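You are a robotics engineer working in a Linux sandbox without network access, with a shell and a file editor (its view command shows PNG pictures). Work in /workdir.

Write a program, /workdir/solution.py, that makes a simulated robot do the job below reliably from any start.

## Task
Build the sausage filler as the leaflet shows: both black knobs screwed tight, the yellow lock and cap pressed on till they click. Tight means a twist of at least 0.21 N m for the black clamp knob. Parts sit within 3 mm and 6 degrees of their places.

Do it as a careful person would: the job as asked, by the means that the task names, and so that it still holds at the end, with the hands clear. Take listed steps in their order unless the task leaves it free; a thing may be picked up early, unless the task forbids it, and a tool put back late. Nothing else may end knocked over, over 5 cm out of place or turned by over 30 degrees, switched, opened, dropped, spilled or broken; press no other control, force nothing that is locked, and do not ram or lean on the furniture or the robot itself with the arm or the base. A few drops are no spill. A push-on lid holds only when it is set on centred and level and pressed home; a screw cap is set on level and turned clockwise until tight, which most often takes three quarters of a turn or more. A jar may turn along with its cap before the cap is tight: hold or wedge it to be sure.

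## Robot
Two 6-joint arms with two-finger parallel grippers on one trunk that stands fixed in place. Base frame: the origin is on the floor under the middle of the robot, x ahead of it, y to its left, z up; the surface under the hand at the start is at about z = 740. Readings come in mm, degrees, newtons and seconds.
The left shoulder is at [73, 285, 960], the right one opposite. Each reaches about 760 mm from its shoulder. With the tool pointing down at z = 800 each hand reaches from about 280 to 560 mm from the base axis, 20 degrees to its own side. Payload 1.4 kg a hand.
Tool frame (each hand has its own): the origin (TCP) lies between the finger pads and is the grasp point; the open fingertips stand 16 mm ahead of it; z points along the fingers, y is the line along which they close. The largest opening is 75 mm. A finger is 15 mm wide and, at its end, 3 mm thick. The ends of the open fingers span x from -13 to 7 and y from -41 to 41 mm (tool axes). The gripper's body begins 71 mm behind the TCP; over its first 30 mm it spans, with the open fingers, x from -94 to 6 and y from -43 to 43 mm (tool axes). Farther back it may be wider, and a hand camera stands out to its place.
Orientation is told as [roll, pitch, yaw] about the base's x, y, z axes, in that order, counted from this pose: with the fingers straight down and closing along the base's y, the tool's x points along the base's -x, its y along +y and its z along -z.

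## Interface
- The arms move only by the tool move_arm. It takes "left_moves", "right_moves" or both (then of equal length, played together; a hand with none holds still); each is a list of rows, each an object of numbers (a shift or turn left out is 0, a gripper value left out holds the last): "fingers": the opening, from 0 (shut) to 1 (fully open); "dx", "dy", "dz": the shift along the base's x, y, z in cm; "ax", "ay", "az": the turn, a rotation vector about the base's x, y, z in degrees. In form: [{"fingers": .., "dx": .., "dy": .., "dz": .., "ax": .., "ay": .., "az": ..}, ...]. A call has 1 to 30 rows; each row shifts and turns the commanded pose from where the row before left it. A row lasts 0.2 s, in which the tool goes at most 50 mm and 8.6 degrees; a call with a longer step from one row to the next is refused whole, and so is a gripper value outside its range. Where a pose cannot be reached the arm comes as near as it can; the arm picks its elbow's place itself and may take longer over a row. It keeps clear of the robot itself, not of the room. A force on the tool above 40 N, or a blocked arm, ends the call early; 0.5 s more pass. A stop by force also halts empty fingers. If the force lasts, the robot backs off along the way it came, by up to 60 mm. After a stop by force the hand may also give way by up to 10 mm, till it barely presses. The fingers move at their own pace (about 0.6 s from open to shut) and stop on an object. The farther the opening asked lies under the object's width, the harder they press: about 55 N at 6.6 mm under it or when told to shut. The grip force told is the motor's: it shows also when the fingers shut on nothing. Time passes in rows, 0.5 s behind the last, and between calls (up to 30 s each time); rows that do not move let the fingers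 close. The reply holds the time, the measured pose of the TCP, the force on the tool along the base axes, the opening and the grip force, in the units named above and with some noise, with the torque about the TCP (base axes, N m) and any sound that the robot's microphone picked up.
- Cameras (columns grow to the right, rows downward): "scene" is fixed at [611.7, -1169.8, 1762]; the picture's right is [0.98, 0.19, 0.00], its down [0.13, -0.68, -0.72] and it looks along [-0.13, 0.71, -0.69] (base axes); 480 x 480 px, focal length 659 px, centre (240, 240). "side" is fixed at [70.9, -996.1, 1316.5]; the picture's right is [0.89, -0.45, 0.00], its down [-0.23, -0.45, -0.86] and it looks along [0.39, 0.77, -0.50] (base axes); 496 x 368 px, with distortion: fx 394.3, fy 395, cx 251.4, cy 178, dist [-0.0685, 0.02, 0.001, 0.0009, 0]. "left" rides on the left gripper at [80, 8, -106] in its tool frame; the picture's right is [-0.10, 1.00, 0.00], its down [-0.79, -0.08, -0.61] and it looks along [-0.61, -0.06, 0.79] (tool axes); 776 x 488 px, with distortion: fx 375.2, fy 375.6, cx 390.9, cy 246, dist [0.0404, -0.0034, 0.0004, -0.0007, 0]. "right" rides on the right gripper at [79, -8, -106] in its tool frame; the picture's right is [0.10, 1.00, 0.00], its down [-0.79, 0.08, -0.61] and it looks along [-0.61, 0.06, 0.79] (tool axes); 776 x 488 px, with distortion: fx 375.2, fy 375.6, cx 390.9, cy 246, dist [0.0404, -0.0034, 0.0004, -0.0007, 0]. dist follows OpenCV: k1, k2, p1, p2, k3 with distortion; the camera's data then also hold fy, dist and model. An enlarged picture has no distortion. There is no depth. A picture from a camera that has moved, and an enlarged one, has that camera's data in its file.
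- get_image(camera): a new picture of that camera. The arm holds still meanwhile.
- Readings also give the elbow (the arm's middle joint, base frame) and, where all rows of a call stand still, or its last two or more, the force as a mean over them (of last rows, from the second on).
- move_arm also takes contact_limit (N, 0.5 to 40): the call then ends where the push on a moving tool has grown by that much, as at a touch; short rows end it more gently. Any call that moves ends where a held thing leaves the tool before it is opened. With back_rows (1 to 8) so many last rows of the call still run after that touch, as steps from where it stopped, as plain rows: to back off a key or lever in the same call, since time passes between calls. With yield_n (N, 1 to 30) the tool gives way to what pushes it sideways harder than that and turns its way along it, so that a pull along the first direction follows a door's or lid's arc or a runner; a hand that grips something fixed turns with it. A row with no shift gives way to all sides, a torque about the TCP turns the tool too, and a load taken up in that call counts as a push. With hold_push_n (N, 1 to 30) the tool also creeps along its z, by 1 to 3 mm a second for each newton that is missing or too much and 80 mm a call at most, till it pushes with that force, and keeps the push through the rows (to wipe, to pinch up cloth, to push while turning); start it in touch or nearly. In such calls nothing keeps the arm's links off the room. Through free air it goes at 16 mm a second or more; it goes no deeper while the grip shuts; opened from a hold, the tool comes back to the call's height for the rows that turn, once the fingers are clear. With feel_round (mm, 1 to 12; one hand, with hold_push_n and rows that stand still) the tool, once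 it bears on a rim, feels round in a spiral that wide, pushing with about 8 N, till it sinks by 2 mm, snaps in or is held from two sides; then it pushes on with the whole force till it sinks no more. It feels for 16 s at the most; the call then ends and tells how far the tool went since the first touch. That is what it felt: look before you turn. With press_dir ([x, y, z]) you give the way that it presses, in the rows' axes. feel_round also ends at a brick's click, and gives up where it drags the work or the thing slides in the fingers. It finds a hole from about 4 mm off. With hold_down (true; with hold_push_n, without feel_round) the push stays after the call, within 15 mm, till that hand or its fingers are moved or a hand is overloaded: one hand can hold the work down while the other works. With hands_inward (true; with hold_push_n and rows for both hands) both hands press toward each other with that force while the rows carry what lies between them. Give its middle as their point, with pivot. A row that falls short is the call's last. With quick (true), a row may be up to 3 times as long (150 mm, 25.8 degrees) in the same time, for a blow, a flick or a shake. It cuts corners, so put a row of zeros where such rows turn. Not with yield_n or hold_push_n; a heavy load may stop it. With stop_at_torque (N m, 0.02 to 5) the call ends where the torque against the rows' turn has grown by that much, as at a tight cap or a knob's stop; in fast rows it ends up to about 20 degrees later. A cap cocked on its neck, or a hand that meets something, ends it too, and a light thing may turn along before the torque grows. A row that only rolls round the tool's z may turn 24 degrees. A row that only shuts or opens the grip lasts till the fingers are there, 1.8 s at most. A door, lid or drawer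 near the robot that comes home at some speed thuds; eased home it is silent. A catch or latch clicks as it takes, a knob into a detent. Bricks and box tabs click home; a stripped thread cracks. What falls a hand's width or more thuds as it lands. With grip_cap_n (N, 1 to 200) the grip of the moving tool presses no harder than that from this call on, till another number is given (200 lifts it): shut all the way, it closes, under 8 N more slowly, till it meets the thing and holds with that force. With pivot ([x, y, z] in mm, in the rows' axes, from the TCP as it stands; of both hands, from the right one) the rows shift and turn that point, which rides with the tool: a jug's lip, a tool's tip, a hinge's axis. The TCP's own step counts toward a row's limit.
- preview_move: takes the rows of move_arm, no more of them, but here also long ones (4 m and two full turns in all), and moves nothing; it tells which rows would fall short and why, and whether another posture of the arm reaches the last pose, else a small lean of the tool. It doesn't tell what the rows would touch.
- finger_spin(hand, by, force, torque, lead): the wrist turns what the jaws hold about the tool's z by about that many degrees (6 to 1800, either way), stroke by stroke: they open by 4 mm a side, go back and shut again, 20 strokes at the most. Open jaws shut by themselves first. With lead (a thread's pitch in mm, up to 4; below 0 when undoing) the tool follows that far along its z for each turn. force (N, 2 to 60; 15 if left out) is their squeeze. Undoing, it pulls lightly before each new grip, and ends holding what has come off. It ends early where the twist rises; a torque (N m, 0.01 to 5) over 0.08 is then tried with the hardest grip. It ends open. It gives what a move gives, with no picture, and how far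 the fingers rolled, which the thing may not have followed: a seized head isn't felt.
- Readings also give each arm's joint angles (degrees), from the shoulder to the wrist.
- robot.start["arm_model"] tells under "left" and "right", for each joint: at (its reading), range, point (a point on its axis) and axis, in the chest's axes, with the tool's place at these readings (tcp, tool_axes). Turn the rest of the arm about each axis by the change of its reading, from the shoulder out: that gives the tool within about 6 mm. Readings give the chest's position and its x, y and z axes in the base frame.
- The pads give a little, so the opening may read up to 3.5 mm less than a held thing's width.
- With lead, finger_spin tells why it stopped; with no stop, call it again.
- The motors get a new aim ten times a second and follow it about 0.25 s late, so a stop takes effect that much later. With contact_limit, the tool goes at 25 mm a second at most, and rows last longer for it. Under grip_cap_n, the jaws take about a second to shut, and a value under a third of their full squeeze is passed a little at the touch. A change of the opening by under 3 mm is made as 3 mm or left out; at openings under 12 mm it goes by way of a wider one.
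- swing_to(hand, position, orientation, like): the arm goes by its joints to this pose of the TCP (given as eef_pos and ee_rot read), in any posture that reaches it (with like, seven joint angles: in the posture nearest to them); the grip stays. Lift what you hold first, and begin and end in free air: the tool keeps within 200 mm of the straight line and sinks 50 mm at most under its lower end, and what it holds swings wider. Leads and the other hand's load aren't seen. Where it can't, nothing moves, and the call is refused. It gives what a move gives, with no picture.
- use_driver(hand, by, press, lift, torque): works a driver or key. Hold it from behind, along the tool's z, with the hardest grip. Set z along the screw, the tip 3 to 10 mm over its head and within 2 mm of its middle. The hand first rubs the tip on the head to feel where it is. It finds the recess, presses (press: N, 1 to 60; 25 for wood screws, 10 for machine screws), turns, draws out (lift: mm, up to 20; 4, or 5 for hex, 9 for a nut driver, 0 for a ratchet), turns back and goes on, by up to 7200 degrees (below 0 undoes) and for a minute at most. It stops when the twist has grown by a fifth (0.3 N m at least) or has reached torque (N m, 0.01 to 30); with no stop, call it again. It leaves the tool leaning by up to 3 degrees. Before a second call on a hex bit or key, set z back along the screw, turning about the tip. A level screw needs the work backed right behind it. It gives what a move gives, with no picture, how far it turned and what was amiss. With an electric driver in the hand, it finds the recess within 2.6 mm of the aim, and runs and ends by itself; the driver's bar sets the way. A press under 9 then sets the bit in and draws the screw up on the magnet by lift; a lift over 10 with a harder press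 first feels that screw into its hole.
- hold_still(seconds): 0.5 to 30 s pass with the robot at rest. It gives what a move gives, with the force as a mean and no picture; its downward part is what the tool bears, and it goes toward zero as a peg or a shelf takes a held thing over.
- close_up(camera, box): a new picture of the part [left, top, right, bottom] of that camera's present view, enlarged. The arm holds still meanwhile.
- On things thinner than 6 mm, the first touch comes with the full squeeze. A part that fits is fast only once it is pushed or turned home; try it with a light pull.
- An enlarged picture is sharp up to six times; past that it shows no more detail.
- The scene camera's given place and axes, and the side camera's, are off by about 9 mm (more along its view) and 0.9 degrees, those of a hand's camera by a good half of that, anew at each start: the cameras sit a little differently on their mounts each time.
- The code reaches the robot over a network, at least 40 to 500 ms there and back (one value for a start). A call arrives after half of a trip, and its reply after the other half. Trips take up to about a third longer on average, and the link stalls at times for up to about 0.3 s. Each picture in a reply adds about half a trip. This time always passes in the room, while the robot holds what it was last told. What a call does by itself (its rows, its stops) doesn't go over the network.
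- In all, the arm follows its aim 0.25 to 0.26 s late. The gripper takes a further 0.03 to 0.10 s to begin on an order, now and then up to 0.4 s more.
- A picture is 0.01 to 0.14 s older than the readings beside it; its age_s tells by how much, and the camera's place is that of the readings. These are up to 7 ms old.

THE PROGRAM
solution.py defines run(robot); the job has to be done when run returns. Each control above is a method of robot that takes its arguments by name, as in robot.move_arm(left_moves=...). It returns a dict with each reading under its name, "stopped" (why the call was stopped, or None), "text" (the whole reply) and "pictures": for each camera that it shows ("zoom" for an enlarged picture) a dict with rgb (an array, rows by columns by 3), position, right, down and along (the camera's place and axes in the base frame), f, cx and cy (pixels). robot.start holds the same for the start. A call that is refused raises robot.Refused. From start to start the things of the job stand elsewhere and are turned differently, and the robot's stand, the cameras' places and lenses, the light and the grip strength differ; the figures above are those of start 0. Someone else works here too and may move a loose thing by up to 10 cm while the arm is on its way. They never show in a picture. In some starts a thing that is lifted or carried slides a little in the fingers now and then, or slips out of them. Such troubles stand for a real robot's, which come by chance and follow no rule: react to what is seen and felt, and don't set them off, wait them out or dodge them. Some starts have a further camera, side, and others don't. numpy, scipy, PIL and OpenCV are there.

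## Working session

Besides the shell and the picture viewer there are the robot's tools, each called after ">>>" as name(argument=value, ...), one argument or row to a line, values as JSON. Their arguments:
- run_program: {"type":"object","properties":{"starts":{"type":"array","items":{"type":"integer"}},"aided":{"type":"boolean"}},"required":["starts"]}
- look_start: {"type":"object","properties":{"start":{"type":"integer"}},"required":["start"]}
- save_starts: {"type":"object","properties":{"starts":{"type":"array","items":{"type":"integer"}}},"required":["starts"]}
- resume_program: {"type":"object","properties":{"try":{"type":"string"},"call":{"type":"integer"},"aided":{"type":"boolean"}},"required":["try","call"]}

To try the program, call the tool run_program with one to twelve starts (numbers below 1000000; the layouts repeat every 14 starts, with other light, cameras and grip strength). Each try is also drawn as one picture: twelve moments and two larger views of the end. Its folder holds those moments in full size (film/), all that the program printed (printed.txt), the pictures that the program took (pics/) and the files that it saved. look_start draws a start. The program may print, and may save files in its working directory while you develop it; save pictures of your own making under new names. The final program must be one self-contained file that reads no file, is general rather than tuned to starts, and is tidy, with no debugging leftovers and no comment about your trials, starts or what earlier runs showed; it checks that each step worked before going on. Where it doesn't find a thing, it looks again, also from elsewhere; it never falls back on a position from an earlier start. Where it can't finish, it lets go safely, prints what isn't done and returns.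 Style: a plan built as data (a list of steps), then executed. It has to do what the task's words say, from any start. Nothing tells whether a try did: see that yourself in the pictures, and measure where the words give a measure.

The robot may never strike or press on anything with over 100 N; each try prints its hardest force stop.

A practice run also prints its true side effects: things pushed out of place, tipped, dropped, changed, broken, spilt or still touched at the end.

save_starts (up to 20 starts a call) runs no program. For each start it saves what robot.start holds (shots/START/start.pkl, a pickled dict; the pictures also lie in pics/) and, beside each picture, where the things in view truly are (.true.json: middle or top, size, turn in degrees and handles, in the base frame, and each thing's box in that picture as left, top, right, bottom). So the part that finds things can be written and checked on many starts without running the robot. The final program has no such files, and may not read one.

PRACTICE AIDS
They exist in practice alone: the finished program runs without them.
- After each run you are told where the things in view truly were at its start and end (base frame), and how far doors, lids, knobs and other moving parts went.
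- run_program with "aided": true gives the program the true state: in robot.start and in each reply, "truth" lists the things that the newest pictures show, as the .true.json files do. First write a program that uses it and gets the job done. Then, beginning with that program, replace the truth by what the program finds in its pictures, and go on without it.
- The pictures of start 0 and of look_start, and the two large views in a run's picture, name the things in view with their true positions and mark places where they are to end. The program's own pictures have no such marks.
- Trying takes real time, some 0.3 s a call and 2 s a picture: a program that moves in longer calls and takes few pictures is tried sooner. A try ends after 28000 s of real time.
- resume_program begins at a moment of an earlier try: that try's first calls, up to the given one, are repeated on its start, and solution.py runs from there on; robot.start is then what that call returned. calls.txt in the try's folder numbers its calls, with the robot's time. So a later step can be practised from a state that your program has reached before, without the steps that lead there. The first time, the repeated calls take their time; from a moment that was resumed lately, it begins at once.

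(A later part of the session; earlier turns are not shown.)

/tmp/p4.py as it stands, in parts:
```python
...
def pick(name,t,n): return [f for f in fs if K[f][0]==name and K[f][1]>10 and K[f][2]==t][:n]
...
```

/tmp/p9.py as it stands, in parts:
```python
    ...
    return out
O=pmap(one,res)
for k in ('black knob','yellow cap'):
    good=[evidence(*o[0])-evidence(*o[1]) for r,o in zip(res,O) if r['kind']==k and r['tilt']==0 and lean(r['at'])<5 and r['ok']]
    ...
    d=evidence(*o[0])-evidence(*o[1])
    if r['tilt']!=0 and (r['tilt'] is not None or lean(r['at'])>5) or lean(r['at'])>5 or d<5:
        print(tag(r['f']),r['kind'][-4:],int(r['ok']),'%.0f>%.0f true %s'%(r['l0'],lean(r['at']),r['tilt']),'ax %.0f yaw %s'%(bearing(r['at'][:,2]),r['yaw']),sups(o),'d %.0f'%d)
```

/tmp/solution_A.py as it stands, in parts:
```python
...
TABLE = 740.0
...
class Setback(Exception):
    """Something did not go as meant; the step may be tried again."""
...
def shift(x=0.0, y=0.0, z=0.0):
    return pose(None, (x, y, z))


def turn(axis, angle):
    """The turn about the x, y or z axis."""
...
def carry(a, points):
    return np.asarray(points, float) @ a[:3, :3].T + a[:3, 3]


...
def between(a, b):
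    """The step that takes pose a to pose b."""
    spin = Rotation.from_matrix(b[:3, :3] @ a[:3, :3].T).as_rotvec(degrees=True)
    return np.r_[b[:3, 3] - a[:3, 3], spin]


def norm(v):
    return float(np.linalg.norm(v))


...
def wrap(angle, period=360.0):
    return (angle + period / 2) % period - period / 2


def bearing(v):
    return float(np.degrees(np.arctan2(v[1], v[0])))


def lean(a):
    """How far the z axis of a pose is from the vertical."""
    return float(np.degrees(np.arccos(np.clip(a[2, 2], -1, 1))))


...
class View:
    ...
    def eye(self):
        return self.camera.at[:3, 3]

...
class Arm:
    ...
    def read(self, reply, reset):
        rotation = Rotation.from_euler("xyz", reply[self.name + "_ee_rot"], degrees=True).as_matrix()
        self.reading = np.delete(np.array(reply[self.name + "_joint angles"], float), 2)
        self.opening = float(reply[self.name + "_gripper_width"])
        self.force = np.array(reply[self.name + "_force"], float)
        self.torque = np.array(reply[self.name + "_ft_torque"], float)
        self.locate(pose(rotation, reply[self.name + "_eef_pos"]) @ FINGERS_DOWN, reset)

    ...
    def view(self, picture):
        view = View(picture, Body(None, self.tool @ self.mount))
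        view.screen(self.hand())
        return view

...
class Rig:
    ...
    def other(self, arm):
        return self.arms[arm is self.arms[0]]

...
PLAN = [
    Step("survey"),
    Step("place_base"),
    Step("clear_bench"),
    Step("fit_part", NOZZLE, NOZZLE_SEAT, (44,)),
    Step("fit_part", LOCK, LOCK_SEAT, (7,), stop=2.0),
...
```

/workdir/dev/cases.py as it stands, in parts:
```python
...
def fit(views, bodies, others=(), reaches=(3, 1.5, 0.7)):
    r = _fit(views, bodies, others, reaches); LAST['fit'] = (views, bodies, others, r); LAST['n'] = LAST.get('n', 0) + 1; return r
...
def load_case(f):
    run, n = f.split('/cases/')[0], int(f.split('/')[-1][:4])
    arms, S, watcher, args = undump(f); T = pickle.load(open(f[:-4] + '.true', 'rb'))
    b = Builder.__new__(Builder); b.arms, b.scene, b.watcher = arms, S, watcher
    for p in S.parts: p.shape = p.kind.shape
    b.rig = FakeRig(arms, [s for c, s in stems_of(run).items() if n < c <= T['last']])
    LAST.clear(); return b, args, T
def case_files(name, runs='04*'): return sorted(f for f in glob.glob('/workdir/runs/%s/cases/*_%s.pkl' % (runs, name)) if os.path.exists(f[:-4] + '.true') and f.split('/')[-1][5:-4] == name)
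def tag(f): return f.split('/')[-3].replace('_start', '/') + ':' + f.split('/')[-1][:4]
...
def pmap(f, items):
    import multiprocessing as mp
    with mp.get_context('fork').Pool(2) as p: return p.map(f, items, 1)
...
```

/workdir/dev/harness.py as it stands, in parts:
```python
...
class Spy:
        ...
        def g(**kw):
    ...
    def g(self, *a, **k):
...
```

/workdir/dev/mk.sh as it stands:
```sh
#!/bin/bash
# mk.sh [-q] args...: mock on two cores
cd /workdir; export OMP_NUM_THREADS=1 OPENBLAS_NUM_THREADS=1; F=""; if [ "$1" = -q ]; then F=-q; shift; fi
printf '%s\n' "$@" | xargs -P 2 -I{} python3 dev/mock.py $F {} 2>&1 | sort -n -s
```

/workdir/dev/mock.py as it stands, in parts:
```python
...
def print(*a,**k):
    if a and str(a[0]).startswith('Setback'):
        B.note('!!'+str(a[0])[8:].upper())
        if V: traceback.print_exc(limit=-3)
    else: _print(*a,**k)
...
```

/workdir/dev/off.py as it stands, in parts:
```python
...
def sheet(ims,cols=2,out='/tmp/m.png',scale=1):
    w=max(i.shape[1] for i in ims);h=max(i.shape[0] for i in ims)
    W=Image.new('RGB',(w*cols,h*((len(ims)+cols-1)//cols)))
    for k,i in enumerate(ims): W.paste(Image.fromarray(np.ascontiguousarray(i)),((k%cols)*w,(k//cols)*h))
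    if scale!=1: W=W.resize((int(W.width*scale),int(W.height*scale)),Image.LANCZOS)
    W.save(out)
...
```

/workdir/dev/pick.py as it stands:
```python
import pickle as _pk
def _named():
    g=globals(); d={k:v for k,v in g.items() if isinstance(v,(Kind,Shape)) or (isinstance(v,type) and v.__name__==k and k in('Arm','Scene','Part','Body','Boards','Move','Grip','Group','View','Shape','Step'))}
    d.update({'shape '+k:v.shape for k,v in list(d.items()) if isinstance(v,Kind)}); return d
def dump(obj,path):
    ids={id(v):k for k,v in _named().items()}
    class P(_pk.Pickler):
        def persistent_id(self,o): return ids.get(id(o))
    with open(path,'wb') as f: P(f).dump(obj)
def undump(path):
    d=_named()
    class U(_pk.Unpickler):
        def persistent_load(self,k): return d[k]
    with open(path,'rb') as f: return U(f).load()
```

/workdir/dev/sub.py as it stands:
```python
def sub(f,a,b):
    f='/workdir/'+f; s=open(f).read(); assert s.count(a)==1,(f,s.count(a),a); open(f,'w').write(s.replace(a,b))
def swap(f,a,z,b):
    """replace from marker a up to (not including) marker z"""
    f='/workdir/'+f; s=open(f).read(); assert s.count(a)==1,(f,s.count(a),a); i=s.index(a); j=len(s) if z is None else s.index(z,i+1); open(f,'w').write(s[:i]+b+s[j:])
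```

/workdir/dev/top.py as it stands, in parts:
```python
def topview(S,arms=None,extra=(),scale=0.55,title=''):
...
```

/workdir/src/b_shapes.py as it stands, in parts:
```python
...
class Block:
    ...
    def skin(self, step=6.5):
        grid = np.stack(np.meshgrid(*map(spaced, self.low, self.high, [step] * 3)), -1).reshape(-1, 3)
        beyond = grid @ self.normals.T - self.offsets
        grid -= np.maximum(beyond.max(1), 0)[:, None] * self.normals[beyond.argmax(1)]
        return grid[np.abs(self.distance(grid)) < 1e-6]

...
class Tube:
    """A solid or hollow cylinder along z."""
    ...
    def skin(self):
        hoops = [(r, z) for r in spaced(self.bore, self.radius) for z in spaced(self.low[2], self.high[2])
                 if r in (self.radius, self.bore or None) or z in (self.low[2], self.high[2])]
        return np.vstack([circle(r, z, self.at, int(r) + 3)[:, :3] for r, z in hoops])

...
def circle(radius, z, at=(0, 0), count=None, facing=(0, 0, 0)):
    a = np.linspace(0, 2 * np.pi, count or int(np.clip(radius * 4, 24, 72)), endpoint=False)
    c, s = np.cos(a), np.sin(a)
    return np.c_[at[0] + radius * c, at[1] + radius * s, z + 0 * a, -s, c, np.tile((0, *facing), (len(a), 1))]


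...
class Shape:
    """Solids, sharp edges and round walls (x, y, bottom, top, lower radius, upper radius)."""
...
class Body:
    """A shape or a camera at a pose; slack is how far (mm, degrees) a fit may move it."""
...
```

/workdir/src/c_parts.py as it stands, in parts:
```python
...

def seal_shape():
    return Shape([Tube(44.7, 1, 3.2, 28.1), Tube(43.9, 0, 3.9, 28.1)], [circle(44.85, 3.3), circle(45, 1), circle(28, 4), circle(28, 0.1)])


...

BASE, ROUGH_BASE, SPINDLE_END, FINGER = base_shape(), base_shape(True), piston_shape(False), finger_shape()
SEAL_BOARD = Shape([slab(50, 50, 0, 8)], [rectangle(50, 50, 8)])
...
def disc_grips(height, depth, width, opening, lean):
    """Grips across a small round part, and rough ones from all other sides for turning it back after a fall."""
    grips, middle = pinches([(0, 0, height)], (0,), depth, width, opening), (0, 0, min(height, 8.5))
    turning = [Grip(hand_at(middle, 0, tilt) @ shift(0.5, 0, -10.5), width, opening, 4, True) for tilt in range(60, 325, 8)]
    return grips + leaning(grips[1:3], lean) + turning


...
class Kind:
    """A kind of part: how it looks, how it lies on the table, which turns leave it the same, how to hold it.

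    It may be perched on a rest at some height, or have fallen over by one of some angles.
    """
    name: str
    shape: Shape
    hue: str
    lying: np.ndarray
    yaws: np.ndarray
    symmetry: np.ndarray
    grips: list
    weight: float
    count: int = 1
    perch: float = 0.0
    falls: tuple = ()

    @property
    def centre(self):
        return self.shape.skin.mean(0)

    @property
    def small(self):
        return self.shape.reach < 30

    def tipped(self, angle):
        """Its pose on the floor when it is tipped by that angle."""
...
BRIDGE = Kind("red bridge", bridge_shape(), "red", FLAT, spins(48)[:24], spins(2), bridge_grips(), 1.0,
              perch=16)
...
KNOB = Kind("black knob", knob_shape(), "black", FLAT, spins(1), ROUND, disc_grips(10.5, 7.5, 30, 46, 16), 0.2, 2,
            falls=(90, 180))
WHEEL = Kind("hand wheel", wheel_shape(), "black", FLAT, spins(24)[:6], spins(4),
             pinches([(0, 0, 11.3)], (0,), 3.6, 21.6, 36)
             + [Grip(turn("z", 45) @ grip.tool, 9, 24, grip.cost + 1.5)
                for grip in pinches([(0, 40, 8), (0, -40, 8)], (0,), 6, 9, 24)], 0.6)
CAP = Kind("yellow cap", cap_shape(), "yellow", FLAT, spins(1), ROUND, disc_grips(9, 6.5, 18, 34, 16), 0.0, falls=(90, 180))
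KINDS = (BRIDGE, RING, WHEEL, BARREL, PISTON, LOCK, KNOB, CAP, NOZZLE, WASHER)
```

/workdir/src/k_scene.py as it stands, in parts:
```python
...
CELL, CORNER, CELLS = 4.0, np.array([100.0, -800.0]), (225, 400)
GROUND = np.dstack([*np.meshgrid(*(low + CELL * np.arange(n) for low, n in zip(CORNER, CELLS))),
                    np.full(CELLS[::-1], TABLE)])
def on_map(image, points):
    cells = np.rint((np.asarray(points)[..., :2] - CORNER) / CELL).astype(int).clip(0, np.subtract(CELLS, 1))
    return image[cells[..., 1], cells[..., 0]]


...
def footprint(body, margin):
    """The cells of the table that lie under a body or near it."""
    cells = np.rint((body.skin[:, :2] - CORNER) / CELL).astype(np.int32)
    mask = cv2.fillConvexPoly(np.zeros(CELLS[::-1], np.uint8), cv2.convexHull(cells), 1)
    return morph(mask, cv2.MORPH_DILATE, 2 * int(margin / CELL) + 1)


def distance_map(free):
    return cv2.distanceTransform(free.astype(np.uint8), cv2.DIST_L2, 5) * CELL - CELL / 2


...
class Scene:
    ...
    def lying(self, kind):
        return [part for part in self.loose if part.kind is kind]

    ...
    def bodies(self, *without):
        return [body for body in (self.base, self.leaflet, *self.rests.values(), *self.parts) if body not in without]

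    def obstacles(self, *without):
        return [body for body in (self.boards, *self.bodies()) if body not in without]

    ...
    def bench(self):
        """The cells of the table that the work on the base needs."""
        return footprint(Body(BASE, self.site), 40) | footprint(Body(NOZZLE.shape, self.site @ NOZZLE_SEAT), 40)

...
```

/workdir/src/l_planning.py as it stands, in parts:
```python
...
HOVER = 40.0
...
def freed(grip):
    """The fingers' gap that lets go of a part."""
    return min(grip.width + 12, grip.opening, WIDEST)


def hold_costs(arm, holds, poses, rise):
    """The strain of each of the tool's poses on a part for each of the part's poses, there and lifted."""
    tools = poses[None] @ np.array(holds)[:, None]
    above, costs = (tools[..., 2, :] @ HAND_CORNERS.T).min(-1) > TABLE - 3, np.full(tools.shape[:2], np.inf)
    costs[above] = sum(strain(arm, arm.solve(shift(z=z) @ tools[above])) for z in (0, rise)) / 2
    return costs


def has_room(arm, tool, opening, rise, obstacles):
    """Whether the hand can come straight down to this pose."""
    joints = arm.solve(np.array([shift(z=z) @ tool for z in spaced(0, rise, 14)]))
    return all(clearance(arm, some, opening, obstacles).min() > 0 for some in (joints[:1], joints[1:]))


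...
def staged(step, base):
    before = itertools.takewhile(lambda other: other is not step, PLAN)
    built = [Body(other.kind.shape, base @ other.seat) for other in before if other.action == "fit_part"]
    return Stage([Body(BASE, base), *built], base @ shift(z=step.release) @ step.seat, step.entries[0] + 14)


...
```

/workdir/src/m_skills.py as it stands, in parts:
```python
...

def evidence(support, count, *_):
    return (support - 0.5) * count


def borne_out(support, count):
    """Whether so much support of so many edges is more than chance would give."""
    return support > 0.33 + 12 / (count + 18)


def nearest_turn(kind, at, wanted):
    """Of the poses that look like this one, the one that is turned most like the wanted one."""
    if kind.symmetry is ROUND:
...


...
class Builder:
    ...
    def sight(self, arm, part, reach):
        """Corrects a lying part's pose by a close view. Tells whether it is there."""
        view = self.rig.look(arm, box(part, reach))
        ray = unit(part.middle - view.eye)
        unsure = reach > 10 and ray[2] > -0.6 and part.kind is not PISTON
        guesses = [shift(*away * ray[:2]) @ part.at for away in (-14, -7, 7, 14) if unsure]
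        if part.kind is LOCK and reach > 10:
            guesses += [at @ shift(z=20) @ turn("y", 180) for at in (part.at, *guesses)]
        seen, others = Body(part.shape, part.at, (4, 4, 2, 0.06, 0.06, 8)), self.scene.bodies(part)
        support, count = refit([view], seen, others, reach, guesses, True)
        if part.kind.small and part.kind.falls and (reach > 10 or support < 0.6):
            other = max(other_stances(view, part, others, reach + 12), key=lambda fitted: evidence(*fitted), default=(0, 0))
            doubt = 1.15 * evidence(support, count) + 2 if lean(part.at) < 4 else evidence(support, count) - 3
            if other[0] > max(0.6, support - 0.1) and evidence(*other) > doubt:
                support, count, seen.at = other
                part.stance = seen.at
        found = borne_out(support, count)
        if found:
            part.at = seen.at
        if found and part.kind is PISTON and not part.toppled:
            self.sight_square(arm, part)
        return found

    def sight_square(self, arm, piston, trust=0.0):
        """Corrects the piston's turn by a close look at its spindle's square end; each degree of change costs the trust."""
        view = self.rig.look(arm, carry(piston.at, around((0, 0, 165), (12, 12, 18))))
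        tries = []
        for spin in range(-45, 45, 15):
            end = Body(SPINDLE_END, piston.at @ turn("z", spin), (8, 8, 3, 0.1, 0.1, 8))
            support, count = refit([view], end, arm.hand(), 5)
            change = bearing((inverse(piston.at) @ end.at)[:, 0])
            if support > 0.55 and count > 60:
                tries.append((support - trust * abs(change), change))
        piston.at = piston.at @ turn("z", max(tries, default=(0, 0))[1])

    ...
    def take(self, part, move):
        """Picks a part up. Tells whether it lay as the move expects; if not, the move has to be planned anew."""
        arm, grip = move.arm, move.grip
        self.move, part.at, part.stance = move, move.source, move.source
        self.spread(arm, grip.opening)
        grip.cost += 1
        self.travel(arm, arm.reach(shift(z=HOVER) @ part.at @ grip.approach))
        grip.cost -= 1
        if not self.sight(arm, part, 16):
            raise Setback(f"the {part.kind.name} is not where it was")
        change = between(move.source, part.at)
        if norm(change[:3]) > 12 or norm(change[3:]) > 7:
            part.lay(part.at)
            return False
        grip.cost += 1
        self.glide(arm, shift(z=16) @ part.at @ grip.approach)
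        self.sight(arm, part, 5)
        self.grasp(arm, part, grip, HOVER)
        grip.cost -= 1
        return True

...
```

View /tmp/m.png

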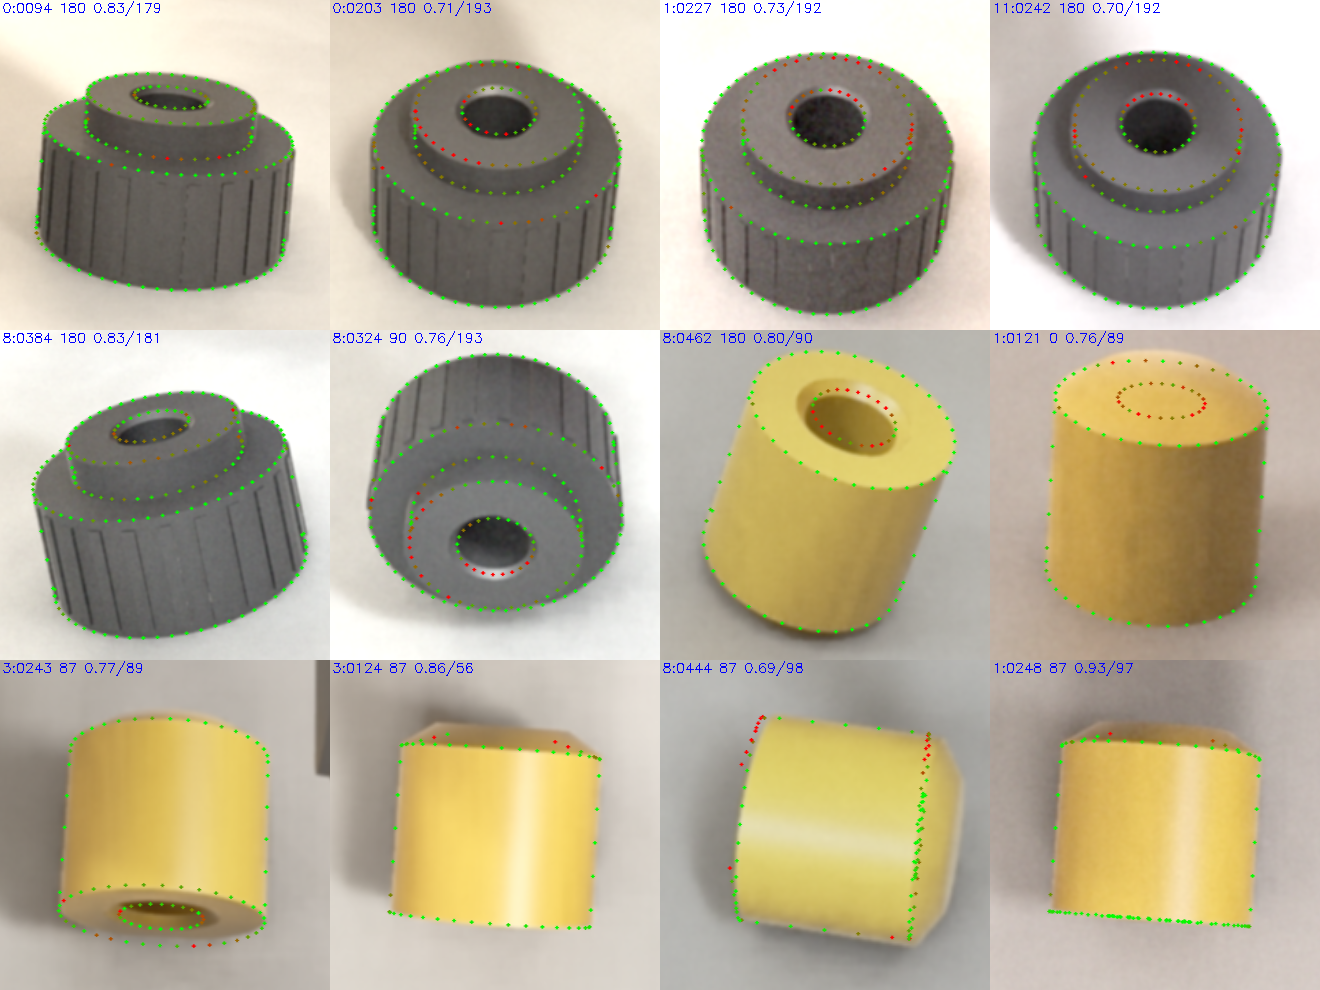

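```bash
cd /workdir; export OMP_NUM_THREADS=1 OPENBLAS_NUM_THREADS=1; python3 - <<'EOF'
s=open('/tmp/p9.py').read().split('\n')
s[2]="KE=Shape([Tube(14.95,4.1,16.9,4.38),Tube(10.35,1.1,4.1,4.38),Tube(10.35,0,1.1,5.3)],[circle(r,z) for r,z in ((15.05,4.1),(15.05,16.9),(4.28,16.9),(10.45,4.1),(10.45,0),(5.2,0),(4.28,1))],[(0,0,4.1,16.9,15.05,15.05),(0,0,0,4.1,10.45,10.45)])"
s[3]="CE=Shape([Tube(8.9,1.1,15,3.6),Tube(8.9,0,1.1,4.6),Tube(7.4,15,16),Tube(6.2,16,16.9)],[circle(r,z) for r,z in ((9,0),(9,15),(6.3,17),(4.5,0),(3.5,1))],[(0,0,0,15,9,9),(0,0,15,17,9,6.3)])"
s='\n'.join(s).replace("if r['tilt']!=0 and (r['tilt'] is not None or lean(r['at'])>5) or lean(r['at'])>5 or d<5:","if d<12 and (r['kind'][-1]=='b' or r['tilt']!=0 or d<3):")
open('/tmp/p9.py','w').write(s)
EOF
python3 /tmp/p9.py
```

```text
black knob upright 122 [ 1.3  3.4  7.4 14.2 15.4 15.5 16.1 16.1 17.9 18.9 19.1 24.1] 47.489532914103606
yellow cap upright 42 [ 5.1  5.6  5.7  6.3  6.8  7.2  9.1  9.4  9.6  9.7  9.9 10.2] 11.527543303184274
048/67:0074 knob 1 0>0 true 0 ax 8 yaw -122.0 0.93/123 0.71/212 d 7
048/67:0535 knob 1 0>0 true 0 ax -44 yaw -122.0 0.92/123 0.72/218 d 3
048/67:0724 knob 1 0>0 true 0 ax -38 yaw -75.0 0.92/123 0.73/218 d 1
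050/0:0113  cap 1 84>90 true 87 ax -92 yaw -2.0 0.82/88 0.95/57 d 3
050/0:0203 knob 1 0>0 true 180 ax 109 yaw 6.0 0.71/126 0.89/211 d -57
050/0:0220 knob 1 0>0 true None ax 72 yaw None 0.74/123 0.92/212 d -59
050/0:0231  cap 1 90>90 true None ax 89 yaw None 0.77/90 0.64/113 d 9
050/0:0248  cap 1 30>0 true None ax -57 yaw None 0.82/90 0.68/113 d 8
050/1:0074 knob 1 84>0 true 90 ax 40 yaw -131.0 0.62/83 0.58/154 d -3
050/1:0078 knob 1 0>90 true 90 ax -41 yaw -131.0 0.67/100 0.93/98 d -26
050/1:0135  cap 1 84>90 true 87 ax 117 yaw -154.0 0.79/112 0.94/88 d -6
050/1:0223 knob 1 30>0 true 180 ax 46 yaw -10.0 0.78/135 0.91/200 d -44
050/1:0227 knob 1 0>0 true 180 ax -17 yaw 10.0 0.85/122 0.90/217 d -44
050/1:0241 knob 1 0>0 true 180 ax 21 yaw 1.0 0.84/122 0.91/216 d -46
050/11:0115  cap 1 84>84 true 87 ax -111 yaw -20.0 0.80/88 0.70/112 d 3
050/11:0242 knob 1 0>0 true 180 ax -46 yaw -161.0 0.79/122 0.88/217 d -48
050/11:0258 knob 1 0>0 true None ax -78 yaw None 0.78/122 0.88/217 d -47
050/3:0160 knob 1 84>90 true 90 ax 86 yaw 176.0 0.74/152 0.93/136 d -22
050/3:0227  cap 1 0>90 true 87 ax 131 yaw 42.0 0.69/92 0.86/124 d -27
050/3:0247  cap 1 90>90 true 87 ax 115 yaw 26.0 0.46/90 0.36/113 d 11
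050/3:0264  cap 1 30>0 true None ax 94 yaw None 0.70/89 0.71/112 d -6
050/6:0081 knob 1 84>90 true 90 ax 78 yaw -12.0 0.68/102 0.93/102 d -26
050/6:0114  cap 1 84>84 true None ax 72 yaw None 0.79/88 0.66/112 d 8
050/6:0211 knob 1 0>0 true None ax -105 yaw None 0.80/122 0.92/217 d -53
050/6:0227 knob 1 0>0 true 180 ax -79 yaw 155.0 0.79/122 0.89/217 d -50
050/8:0072 knob 1 84>90 true 90 ax 178 yaw -92.0 0.80/110 0.95/98 d -11
050/8:0122  cap 1 84>90 true 87 ax 52 yaw 150.0 0.68/112 0.89/88 d -14
050/8:0306 knob 1 180>0 true 180 ax -114 yaw 144.0 0.90/105 0.86/191 d -27
050/8:0320 knob 1 100>90 true 90 ax 126 yaw -144.0 0.82/127 0.91/221 d -50
050/8:0324 knob 1 100>90 true 90 ax 129 yaw -144.0 0.78/123 0.88/218 d -48
050/8:0327 knob 1 90>90 true 90 ax 124 yaw -144.0 0.81/127 0.91/221 d -51
050/8:0365 knob 1 100>90 true 90 ax 56 yaw -34.0 0.64/79 0.95/76 d -23
050/8:0405 knob 1 100>90 true 90 ax -82 yaw -172.0 0.68/100 0.93/102 d -25
050/8:0440 knob 1 100>90 true 90 ax 30 yaw -60.0 0.66/102 0.91/102 d -25
050/8:0444  cap 1 0>90 true 87 ax 59 yaw 150.0 0.62/113 0.80/87 d -12
050/8:0447  cap 1 90>90 true 87 ax 153 yaw 150.0 0.63/112 0.72/88 d -5
050/8:0462  cap 1 30>0 true 180 ax 120 yaw 53.0 0.83/99 0.79/119 d -2
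```

```bash
cd /workdir; export OMP_NUM_THREADS=1 OPENBLAS_NUM_THREADS=1; python3 - <<'EOF'
a=open('/tmp/p9.py').read().split('\n'); s=open('/tmp/p10.py').read().split('\n')
s[3]="for t,flip in [('050/'+t,k) for t in ('8:0462','3:0264','1:0121','0:0113','3:0247','8:0447') for k in (0,1)]:"
s[5]='    '+a[2]; s[6]='    '+a[3]
open('/tmp/p10.py','w').write('\n'.join(s))
EOF
rm /tmp/m.png; python3 /tmp/p10.py
```

```text
(no output)
```

View /tmp/m.png

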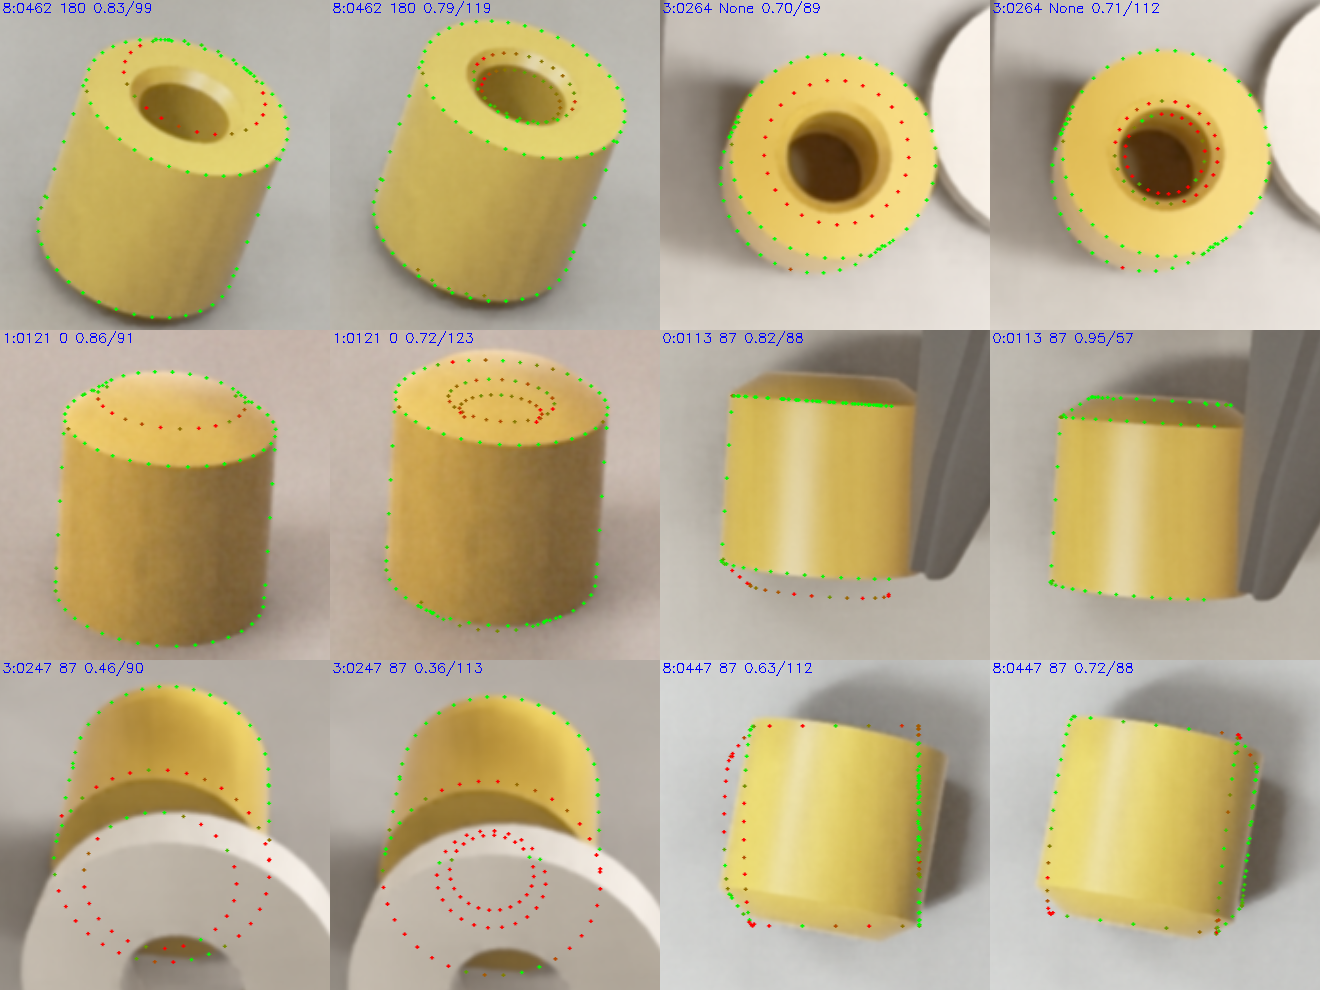

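```bash
cd /workdir; export OMP_NUM_THREADS=1 OPENBLAS_NUM_THREADS=1; python3 - <<'EOF'
s=open('/tmp/p9.py').read()
s=s.replace("Tube(8.9,1.1,15,3.6),Tube(8.9,0,1.1,4.6)","Tube(8.9,1.2,15,4),Tube(8.9,0,1.2,5.1)").replace("(4.5,0),(3.5,1))","(5,0),(3.9,1.1))")
s=s.replace("O=pmap(one,res)","O=pmap(one,res)\nevidence=lambda s,n:(s-0.7)*n").replace("d<12 and","-14<d<8 and")
open('/tmp/p9.py','w').write(s)
EOF
python3 /tmp/p9.py
```

```text
black knob upright 122 [20.3 22.4 25.2 27.5 32.4 34.2 34.3 34.5 35.1 36.9 38.1 43.1] 65.68968255914982
yellow cap upright 42 [ 8.7  9.8 11.8 12.6 12.9 12.9 13.  13.1 13.2 13.3 13.4 13.4] 16.2101675795952
050/0:0113  cap 1 84>90 true 87 ax -92 yaw -2.0 0.82/88 0.95/57 d -3
050/1:0135  cap 1 84>90 true 87 ax 117 yaw -154.0 0.79/112 0.94/88 d -11
050/8:0072 knob 1 84>90 true 90 ax 178 yaw -92.0 0.80/110 0.95/98 d -14
050/8:0306 knob 1 180>0 true 180 ax -114 yaw 144.0 0.90/105 0.86/191 d -10
050/8:0447  cap 1 90>90 true 87 ax 153 yaw 150.0 0.64/112 0.72/88 d -9
```

```bash
cd /workdir; export OMP_NUM_THREADS=1 OPENBLAS_NUM_THREADS=1; cat > /tmp/e2.py <<'EOF'
exec(open('/workdir/dev/sub.py').read())
sub('src/c_parts.py','''def seal_shape():''','''def knob_ends():
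    """The knob with all the faint edges that tell its ends apart."""
    solids = [Tube(14.95, 4.1, 16.9, 4.38), Tube(10.35, 1.1, 4.1, 4.38), Tube(10.35, 0, 1.1, 5.3)]
    hoops = (15.05, 4.1), (15.05, 16.9), (4.28, 16.9), (10.45, 4.1), (10.45, 0), (5.2, 0), (4.28, 1)
    return Shape(solids, [circle(*hoop) for hoop in hoops], [(0, 0, 4.1, 16.9, 15.05, 15.05), (0, 0, 0, 4.1, 10.45, 10.45)])


def seal_shape():''')
sub('src/c_parts.py','''BASE, ROUGH_BASE, SPINDLE_END''','''def cap_ends():
    """The cap with all the faint edges that tell its ends apart."""
    solids = [Tube(8.9, 1.2, 15, 4), Tube(8.9, 0, 1.2, 5.1), Tube(7.4, 15, 16), Tube(6.2, 16, 16.9)]
    hoops = (9, 0), (9, 15), (6.3, 17), (5, 0), (3.9, 1.1)
    return Shape(solids, [circle(*hoop) for hoop in hoops], [(0, 0, 0, 15, 9, 9), (0, 0, 15, 17, 9, 6.3)])


BASE, ROUGH_BASE, SPINDLE_END''')
sub('src/c_parts.py','''    falls: tuple = ()

''','''    falls: tuple = ()
    ends: Shape = None

''')
sub('src/c_parts.py','''    It may be perched on a rest at some height, or have fallen over by one of some angles.
''','''    It may be perched on a rest at some height, or have fallen over by one of some angles, with its ends much alike.
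''')
sub('src/c_parts.py','''            falls=(90, 180))
WHEEL''','''            falls=(90, 180), ends=knob_ends())
WHEEL''')
sub('src/c_parts.py','''disc_grips(9, 6.5, 18, 34, 16), 0.0, falls=(90, 180))''','''disc_grips(9, 6.5, 18, 34, 16), 0.0,
           falls=(90, 180), ends=cap_ends())''')
sub('src/m_skills.py','''def evidence(support''','''def tell_ends(view, part, others):
    """Turns a lying part end for end if the view shows that it lies that way."""
    shape, ray = part.kind.ends, part.middle - view.eye
    same, swapped = (Body(shape, part.at @ flip, (3, 3, 3, 0.06, 0.06, 4))
                     for flip in (np.eye(4), shift(z=sum(shape.walls[0][2:4])) @ turn("x", 180)))
    scores = [(support - 0.7) * count for body in (same, swapped)
              for support, count in fit([view], [body], others, (2.5, 1.2, 0.6, 0.5))]
    if scores[1] > scores[0]:
        part.stance = part.at = shift(*ray * (part.skin[:, 2].min() - swapped.skin[:, 2].min()) / ray[2]) @ swapped.at


def evidence(support''')
sub('src/m_skills.py','''            doubt = 1.15 * evidence(support, count) + 2 if lean(part.at) < 4 else evidence(support, count) - 3
            if other[0] > max(0.6, support - 0.1) and evidence(*other) > doubt:
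                support, count, seen.at = other
                part.stance = seen.at
        found = borne_out(support, count)
        if found:
            part.at = seen.at
''','''            steady = np.abs(np.subtract((0, *part.kind.falls), lean(part.at))).min() < 5
            if other[0] > max(0.6, support - 0.1) and evidence(*other) > steady * (1.15 * evidence(support, count) + 2):
                support, count = other[:2]
                part.stance = seen.at = nearest_turn(part.kind, other[2], part.at)
        found = borne_out(support, count)
        if found:
            part.at = seen.at
        if found and part.kind.ends and reach > 10:
            tell_ends(view, part, others)
''')
sub('src/m_skills.py','''    def sight_square(self, arm''','''    def make_sure(self, arm, part):
        """Makes sure that a part lies about where it is taken to be; a small one that does not will be sought afresh."""
        if not self.sight(arm, part, 16):
            if part.kind.small:
                self.scene.parts.remove(part)
            raise Setback(f"the {part.kind.name} is not where it was")

    def sight_square(self, arm''')
sub('src/m_skills.py','''        if not self.sight(arm, part, 16):
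            raise Setback(f"the {part.kind.name} is not where it was")
        change''','''        self.make_sure(arm, part)
        change''')
sub('src/m_skills.py','''        if not self.sight(arm, part, 16):
            raise Setback(f"the {part.kind.name} is not where it was laid")
''','''        self.make_sure(arm, part)
''')
EOF
python3 /tmp/e2.py; cat > /tmp/p11.py <<'EOF'
exec(open('/workdir/dev/cases.py').read())
fs=case_files('sight','04[5-8]*')+case_files('sight','050*')
def kindof(f):
    arms,S,w,args=undump(f); return args[1].kind.name, args[-1]
K=dict(zip(fs,pmap(kindof,fs)))
P=[f for f in fs if K[f][0] in ('black knob','yellow cap','washer') and K[f][1]>10]
def one(f):
    b,args,T=load_case(f); arm,part=args[:2]; at0=part.at; ok=b.sight(arm,part,args[-1])
    return dict(f=f,kind=part.kind.name,ok=ok,l0=lean(at0),at=part.at,tilt=T['tilt'],yaw=T['yaw'],e=part.middle-T['abs'] if T['abs'] is not None else np.zeros(3),ch=between(at0,part.at),low=part.skin[:,2].min())
res=pmap(one,P); print(len(res))
for r in res:
    l=lean(r['at']); t=r['tilt']
    if not r['ok'] or t is not None and abs(l-t)>5 or t is None and l>3 and r['kind']=='washer' or norm(r['e'][:2])>9 or abs(r['low']-740)>4 and '/050' in r['f']:
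        print(tag(r['f']),r['kind'][-4:],int(r['ok']),'%.0f>%.0f true %s'%(r['l0'],l,t),r['e'],'low %.0f'%r['low'])
for k in ('black knob','yellow cap'):
    print(k,[round(wrap(bearing(r['at'][:,2])-r['yaw'])) for r in res if r['kind']==k and r['tilt'] in (87,90)])
EOF
time python3 /tmp/p11.py
```

```text
366
046/44:0609 sher 0 0>0 true 0 [10.5 92.4 -0. ] low 740
046/53:0714 knob 0 0>0 true 0 [-9.1 60.9  0.5] low 740
048/57:0059 knob 0 0>0 true 0 [-86.2  38.3   0.5] low 740
050/0:0203 knob 1 0>180 true 180 [ 5.2 -9.1 -0.6] low 739
050/0:0340 sher 1 90>90 true None [0. 0. 0.] low 742
050/1:0074 knob 1 84>0 true 90 [-5.9  4.4 -7.4] low 739
050/1:0227 knob 1 0>180 true 180 [ 2.5  5.2 -3.7] low 736
050/3:0288 sher 0 90>90 true None [0. 0. 0.] low 740
050/6:0120 sher 1 0>20 true None [0. 0. 0.] low 740
050/6:0123 sher 1 20>20 true None [0. 0. 0.] low 740
050/6:0140 sher 1 90>90 true None [0. 0. 0.] low 741
050/6:0272 sher 1 30>13 true None [0. 0. 0.] low 741
black knob [90, 90, -90, -90, 171, -90, -90, 91, 91, -91, -91, 90, 91, 90, 90, 91, 90, -90, -90, 90, 90, 90, 90, 90, 91, 90, -90, -90, -90, -89, -90]
yellow cap [91, 91, 91, 91, -91, -91, -91, -91, -92, 89, 92, 92, 83, 85, 177]
real	3m8.653s
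user	5m27.072s
sys	0m14.924s
```

```bash
cd /workdir; time dev/mk.sh -q 0 1 2 3 4 5 6 7 8 9 10 11 12 13 | cut -c1-220
```

```text
0 OK cpu 39 sim 766: @(407,-77|-30), 2 parks
1 OK cpu 44 sim 861: @(528,-3|155), @(421,65|171), @(511,59|165), @(429,92|175), @(433,89|171), 1 parks
2 OK cpu 39 sim 776: 2 parks
3 OK cpu 41 sim 757: @(443,-161|-82), 1 parks
4 OK cpu 49 sim 890: @(476,44|-22), @(423,97|-5), 5 parks
5 OK cpu 41 sim 901: @(585,196|-119), @(435,315|-56), @(423,441|-16), 3 parks
6 OK cpu 42 sim 823: @(403,-66|43), 4 parks
7 OK cpu 49 sim 972: @(480,-118|175), @(435,-178|147), @(438,-164|140), 6 parks
8 OK cpu 41 sim 849: @(377,-54|55), 4 parks
9 OK cpu 39 sim 901: @(632,-69|-66), @(425,-106|-3), 6 parks
10 OK cpu 43 sim 883: @(378,21|36), 5 parks
11 OK cpu 41 sim 833: @(447,-240|-96), 3 parks
12 OK cpu 43 sim 865: @(415,-187|-39), 5 parks
13 OK cpu 38 sim 797: @(426,-57|43), 3 parks
real	5m27.428s
user	9m44.597s
sys	0m11.335s
```

```bash
cd /workdir; time dev/mk.sh 4:-1 4:-4 4:-5 4:-2 | cut -c1-700
```

```text
4:-1 FAIL fit part (red bridge) cpu 40 sim 909: park knob(l 1.4), park lock(r 3.2), park nozzle(l 1.6), park washer(l 1.4), park washer(r 1.2), pull l 260, @(435,82|-20), nozzle l3>10 c2.6, lock r26>64 c3.8, ring l34>34 c2.2, barrel l26>26 c2.8, piston l53>53 c5.8, park bridge(r 8.1), park bridge(r 1.5), park bridge(r 1.3), park bridge(r 1.5), park bridge(r 1.7), park bridge(r 1.5), park bridge(r 1.4), park bridge(r 1.5), !! THE RED BRIDGE CANNOT BE TAKEN., park bridge(r 1.4), park bridge(r 1.6), park bridge(r 1.4), park bridge(r 1.3), park bridge(r 1.4), park bridge(r 1.6), park bridge(r 1.7), park bridge(r 1.6), park bridge(r 1.5), !! THE RED BRIDGE CANNOT BE TAKEN.
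4:-4 FAIL fit part (red bridge) cpu 44 sim 907: park knob(l 1.4), park lock(r 3.3), park nozzle(l 1.8), park washer(l 1.9), park washer(r 1.2), pull l 262, @(427,80|-24), nozzle l3>10 c2.7, lock r26>64 c3.5, ring l34>34 c2.3, barrel l26>26 c2.8, piston l53>53 c5.7, park bridge(r 7.7), park bridge(r 1.2), park bridge(r 1.3), park bridge(r 1.5), park bridge(r 1.3), park bridge(r 1.5), !! THE RED BRIDGE CANNOT BE TAKEN., park bridge(r 1.5), park bridge(r 1.3), park bridge(r 1.5), park bridge(r 1.6), park bridge(r 1.5), park bridge(r 1.6), park bridge(r 1.5), park bridge(r 1.4), !! THE RED BRIDGE CANNOT BE TAKEN.
4:-5 FAIL fit part (red bridge) cpu 51 sim 968: park knob(l 1.4), park lock(r 3.1), park nozzle(l 1.7), park washer(l 1.9), park washer(r 1.2), pull l 261, @(442,93|-19), park cap(l 2.0), pull r 29, @(432,86|-16), nozzle l3>10 c2.6, lock r26>64 c4.3, ring l34>34 c2.1, barrel l26>26 c2.8, piston l53>53 c5.8, park bridge(r 7.8), park bridge(r 1.3), park bridge(r 1.5), park bridge(r 1.6), park bridge(r 1.4), park bridge(r 1.3), park bridge(r 1.5), park bridge(r 1.6), park bridge(r 1.7), !! THE RED BRIDGE CANNOT BE TAKEN., park bridge(r 1.6), park bridge(r 1.5), park bridge(r 1.4), park bridge(r 1.5), park bridge(r 1.4), park bridge(r 1.5), park bridge(r 1.4), !! THE RED BRIDGE CANNOT BE TAKEN.
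4:-2 OK cpu 54 sim 929: park knob(l 1.4), park lock(r 3.3), park nozzle(l 1.5), park washer(l 1.4), park cap(r 1.4), park washer(r 1.3), pull l 273, @(433,46|-20), pull r 85, @(408,100|2), nozzle l3>10 c2.1, lock r26>64 c5.5, ring l34>34 c1.8, barrel l26>26 c2.6, piston l53>53 c6.2, bridge r47>47 c10.5, washer l26>26 c2.0, washer r26>26 c2.4, knob l26>26 c2.0, turn l135, knob r26>26 c2.6, turn l195, wheel r41>41 c4.9, cap r41>41 c3.4
real	1m50.754s
user	3m7.673s
sys	0m4.110s
```

```bash
cd /workdir; export OMP_NUM_THREADS=1 OPENBLAS_NUM_THREADS=1; cat > /tmp/p12.py <<'EOF'
exec(open('dev/off.py').read()); exec(open('dev/pick.py').read()); exec(open('dev/top.py').read())
np.set_printoptions(precision=1, suppress=True, linewidth=200)
for name in ('4_-1','4_-4'):
    arms,S,k=undump('/tmp/fail_%s.pkl'%name); step=PLAN[k]; part=S.lying(BRIDGE)[0]; stage=staged(step,S.base.at); kind=BRIDGE
    then=[*S.obstacles(part,S.base,*S.built),*stage.filler]
    fine=[g for g in kind.grips if not g.rough and g.skew is None]
    for arm in arms:
        seats=stage.seat@kind.symmetry; c=hold_costs(arm,[g.tool for g in fine],seats,stage.rise)
        print(name,arm.name,'rise',stage.rise,[(i,round(float(row.min()),1),has_room(arm,seats[row.argmin()]@g.tool,freed(g),stage.rise,then),has_room(arm,seats[row.argmin()]@g.tool,g.width,1,then)) for i,(g,row) in enumerate(zip(fine,c)) if np.isfinite(row.min())])
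    print(part.middle,bearing(part.at[:,0]))
    sheet([topview(S,scale=.8)],1,'/tmp/m.png')
EOF
rm /tmp/m.png; python3 /tmp/p12.py
```

```text
4_-1 left rise 83 [(4, 0.8, True, True), (5, 0.7, True, True), (6, 0.6, True, True), (7, 0.6, True, True), (8, 0.6, True, True), (9, 0.7, True, True), (13, 1.5, True, True), (14, 0.7, True, True), (15, 0.6, True, True), (16, 0.6, True, True), (17, 0.6, True, True), (18, 0.6, True, True), (19, 0.6, True, True), (24, 1.0, True, True), (25, 0.8, True, True), (26, 0.7, True, True), (27, 0.7, True, True), (28, 0.7, True, True), (29, 0.7, True, True)]
4_-1 right rise 83 []
[ 436.  -504.   744.8] -38.39203461552686
4_-4 left rise 83 [(4, 0.8, True, True), (5, 0.7, True, True), (6, 0.6, True, True), (7, 0.6, True, True), (8, 0.6, True, True), (9, 0.6, True, True), (13, 1.2, True, True), (14, 0.7, True, True), (15, 0.6, True, True), (16, 0.6, True, True), (17, 0.6, True, True), (18, 0.6, True, True), (19, 0.6, True, True), (24, 0.9, True, True), (25, 0.7, True, True), (26, 0.7, True, True), (27, 0.6, True, True), (28, 0.6, True, True), (29, 0.7, True, True)]
4_-4 right rise 83 []
[ 400.  -508.   744.8] -57.536926196167556
```

View /tmp/m.png

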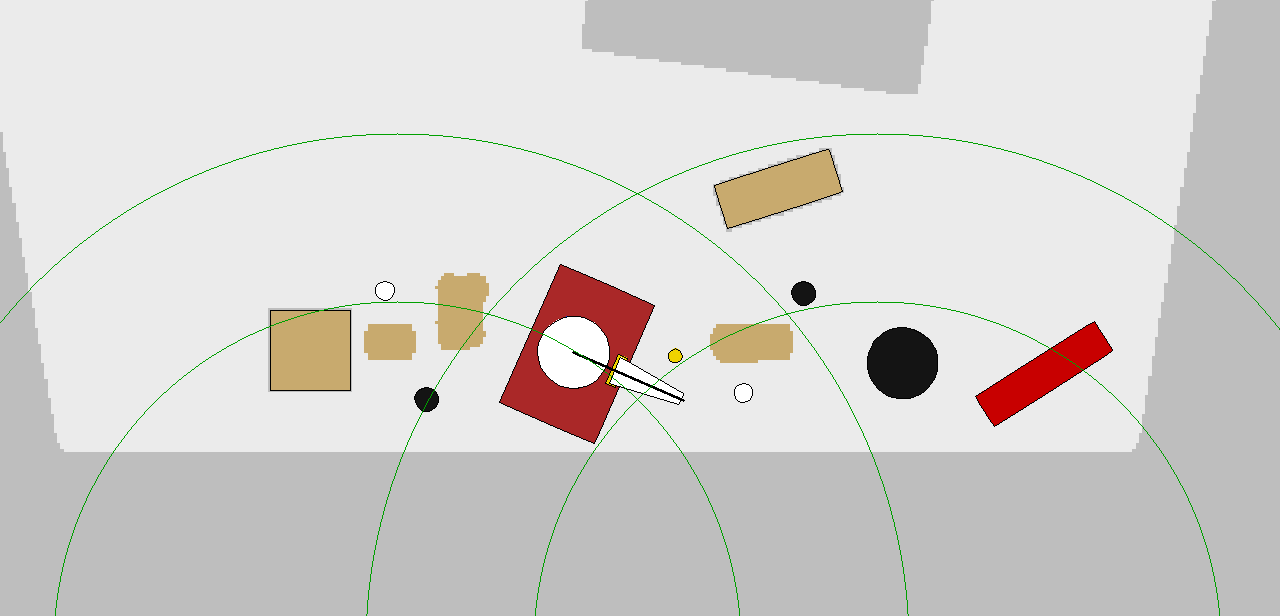

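```bash
cd /workdir; export OMP_NUM_THREADS=1 OPENBLAS_NUM_THREADS=1; cat > /tmp/p13.py <<'EOF'
exec(open('dev/off.py').read()); exec(open('dev/pick.py').read()); exec(open('dev/top.py').read())
np.set_printoptions(precision=1, suppress=True, linewidth=200)
for name in ('4_-1','4_-4','4_-5'):
    arms,S,k=undump('/tmp/fail_%s.pkl'%name); step=PLAN[k]; part=S.lying(BRIDGE)[0]; stage=staged(step,S.base.at); kind=BRIDGE
    for label,taken,need in (('now',S.bench(),18),('small',np.zeros(CELLS[::-1],bool),10)):
        for body in S.bodies(part):
            if label=='now' or not getattr(getattr(body,'kind',None),'small',0) or body.seat is not None: taken=taken|footprint(body,8+0.15*(body.skin[:,2].max()-TABLE))
        room=np.minimum(S.room,distance_map(~taken))
        spots=GROUND[::2,::2][((room>30)&(GROUND[...,0]>240)&(GROUND[...,0]<680)&(np.abs(GROUND[...,1])<330))[::2,::2]]
        places=np.array([shift(*s)@turn('z',y) for s in spots for y in range(0,180,10)])
        places=places[[on_map(room,carry(p,part.shape.skin[:200])).min()>need for p in places]]
        grips=kind.grips; fine=[g for g in grips if g.skew is None]
        P=(places[:,None]@kind.symmetry).reshape(-1,4,4)
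        L=(hold_costs(arms[0],[g.approach for g in grips],P,HOVER)+np.array([g.cost for g in grips])[:,None]).min(0).reshape(-1,2).min(1)
        Rr=(hold_costs(arms[1],[g.tool for g in fine],P,HOVER)+np.array([g.cost for g in fine])[:,None]).min(0).reshape(-1,2).min(1)
        tot=L+Rr; o=np.argsort(tot)[:np.isfinite(tot).sum()]
        print(name,label,len(places),len(o),[(*places[i][:2,3].round(),round(bearing(places[i][:,0])),round(L[i],1),round(Rr[i],1)) for i in o[:4]])
EOF
python3 /tmp/p13.py | sed 's/np.float64//g'
```

```text
4_-1 now 4311 74 [((644.0), (-8.0), 30, (7.3), (3.8)), ((636.0), (-8.0), 40, (7.8), (3.7)), ((644.0), (16.0), 40, (7.6), (4.2)), ((644.0), (8.0), 40, (7.7), (4.1))]
4_-1 small 6684 600 [((340.0), (-160.0), 90, (1.5), (0.7)), ((340.0), (-168.0), 90, (1.7), (0.7)), ((348.0), (-168.0), 90, (1.7), (0.7)), ((340.0), (-176.0), 90, (1.8), (0.8))]
4_-4 now 4328 128 [((628.0), (-40.0), 20, (6.9), (3.0)), ((628.0), (-24.0), 30, (7.2), (3.1)), ((636.0), (-8.0), 30, (7.0), (3.5)), ((636.0), (-16.0), 30, (7.2), (3.4))]
4_-4 small 7290 760 [((340.0), (-168.0), 90, (1.7), (0.7)), ((340.0), (-176.0), 90, (1.8), (0.8)), ((348.0), (-176.0), 90, (1.8), (0.8)), ((356.0), (-176.0), 100, (1.7), (0.9))]
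4_-5 now 3701 92 [((644.0), (-8.0), 30, (7.3), (3.8)), ((628.0), (-8.0), 40, (7.6), (3.4)), ((636.0), (0.0), 40, (7.7), (3.8)), ((636.0), (-8.0), 40, (7.8), (3.7))]
4_-5 small 6845 720 [((340.0), (-152.0), 90, (1.4), (0.7)), ((364.0), (-136.0), 110, (1.3), (0.9)), ((340.0), (-160.0), 90, (1.5), (0.7)), ((364.0), (-144.0), 110, (1.4), (1.0))]
```

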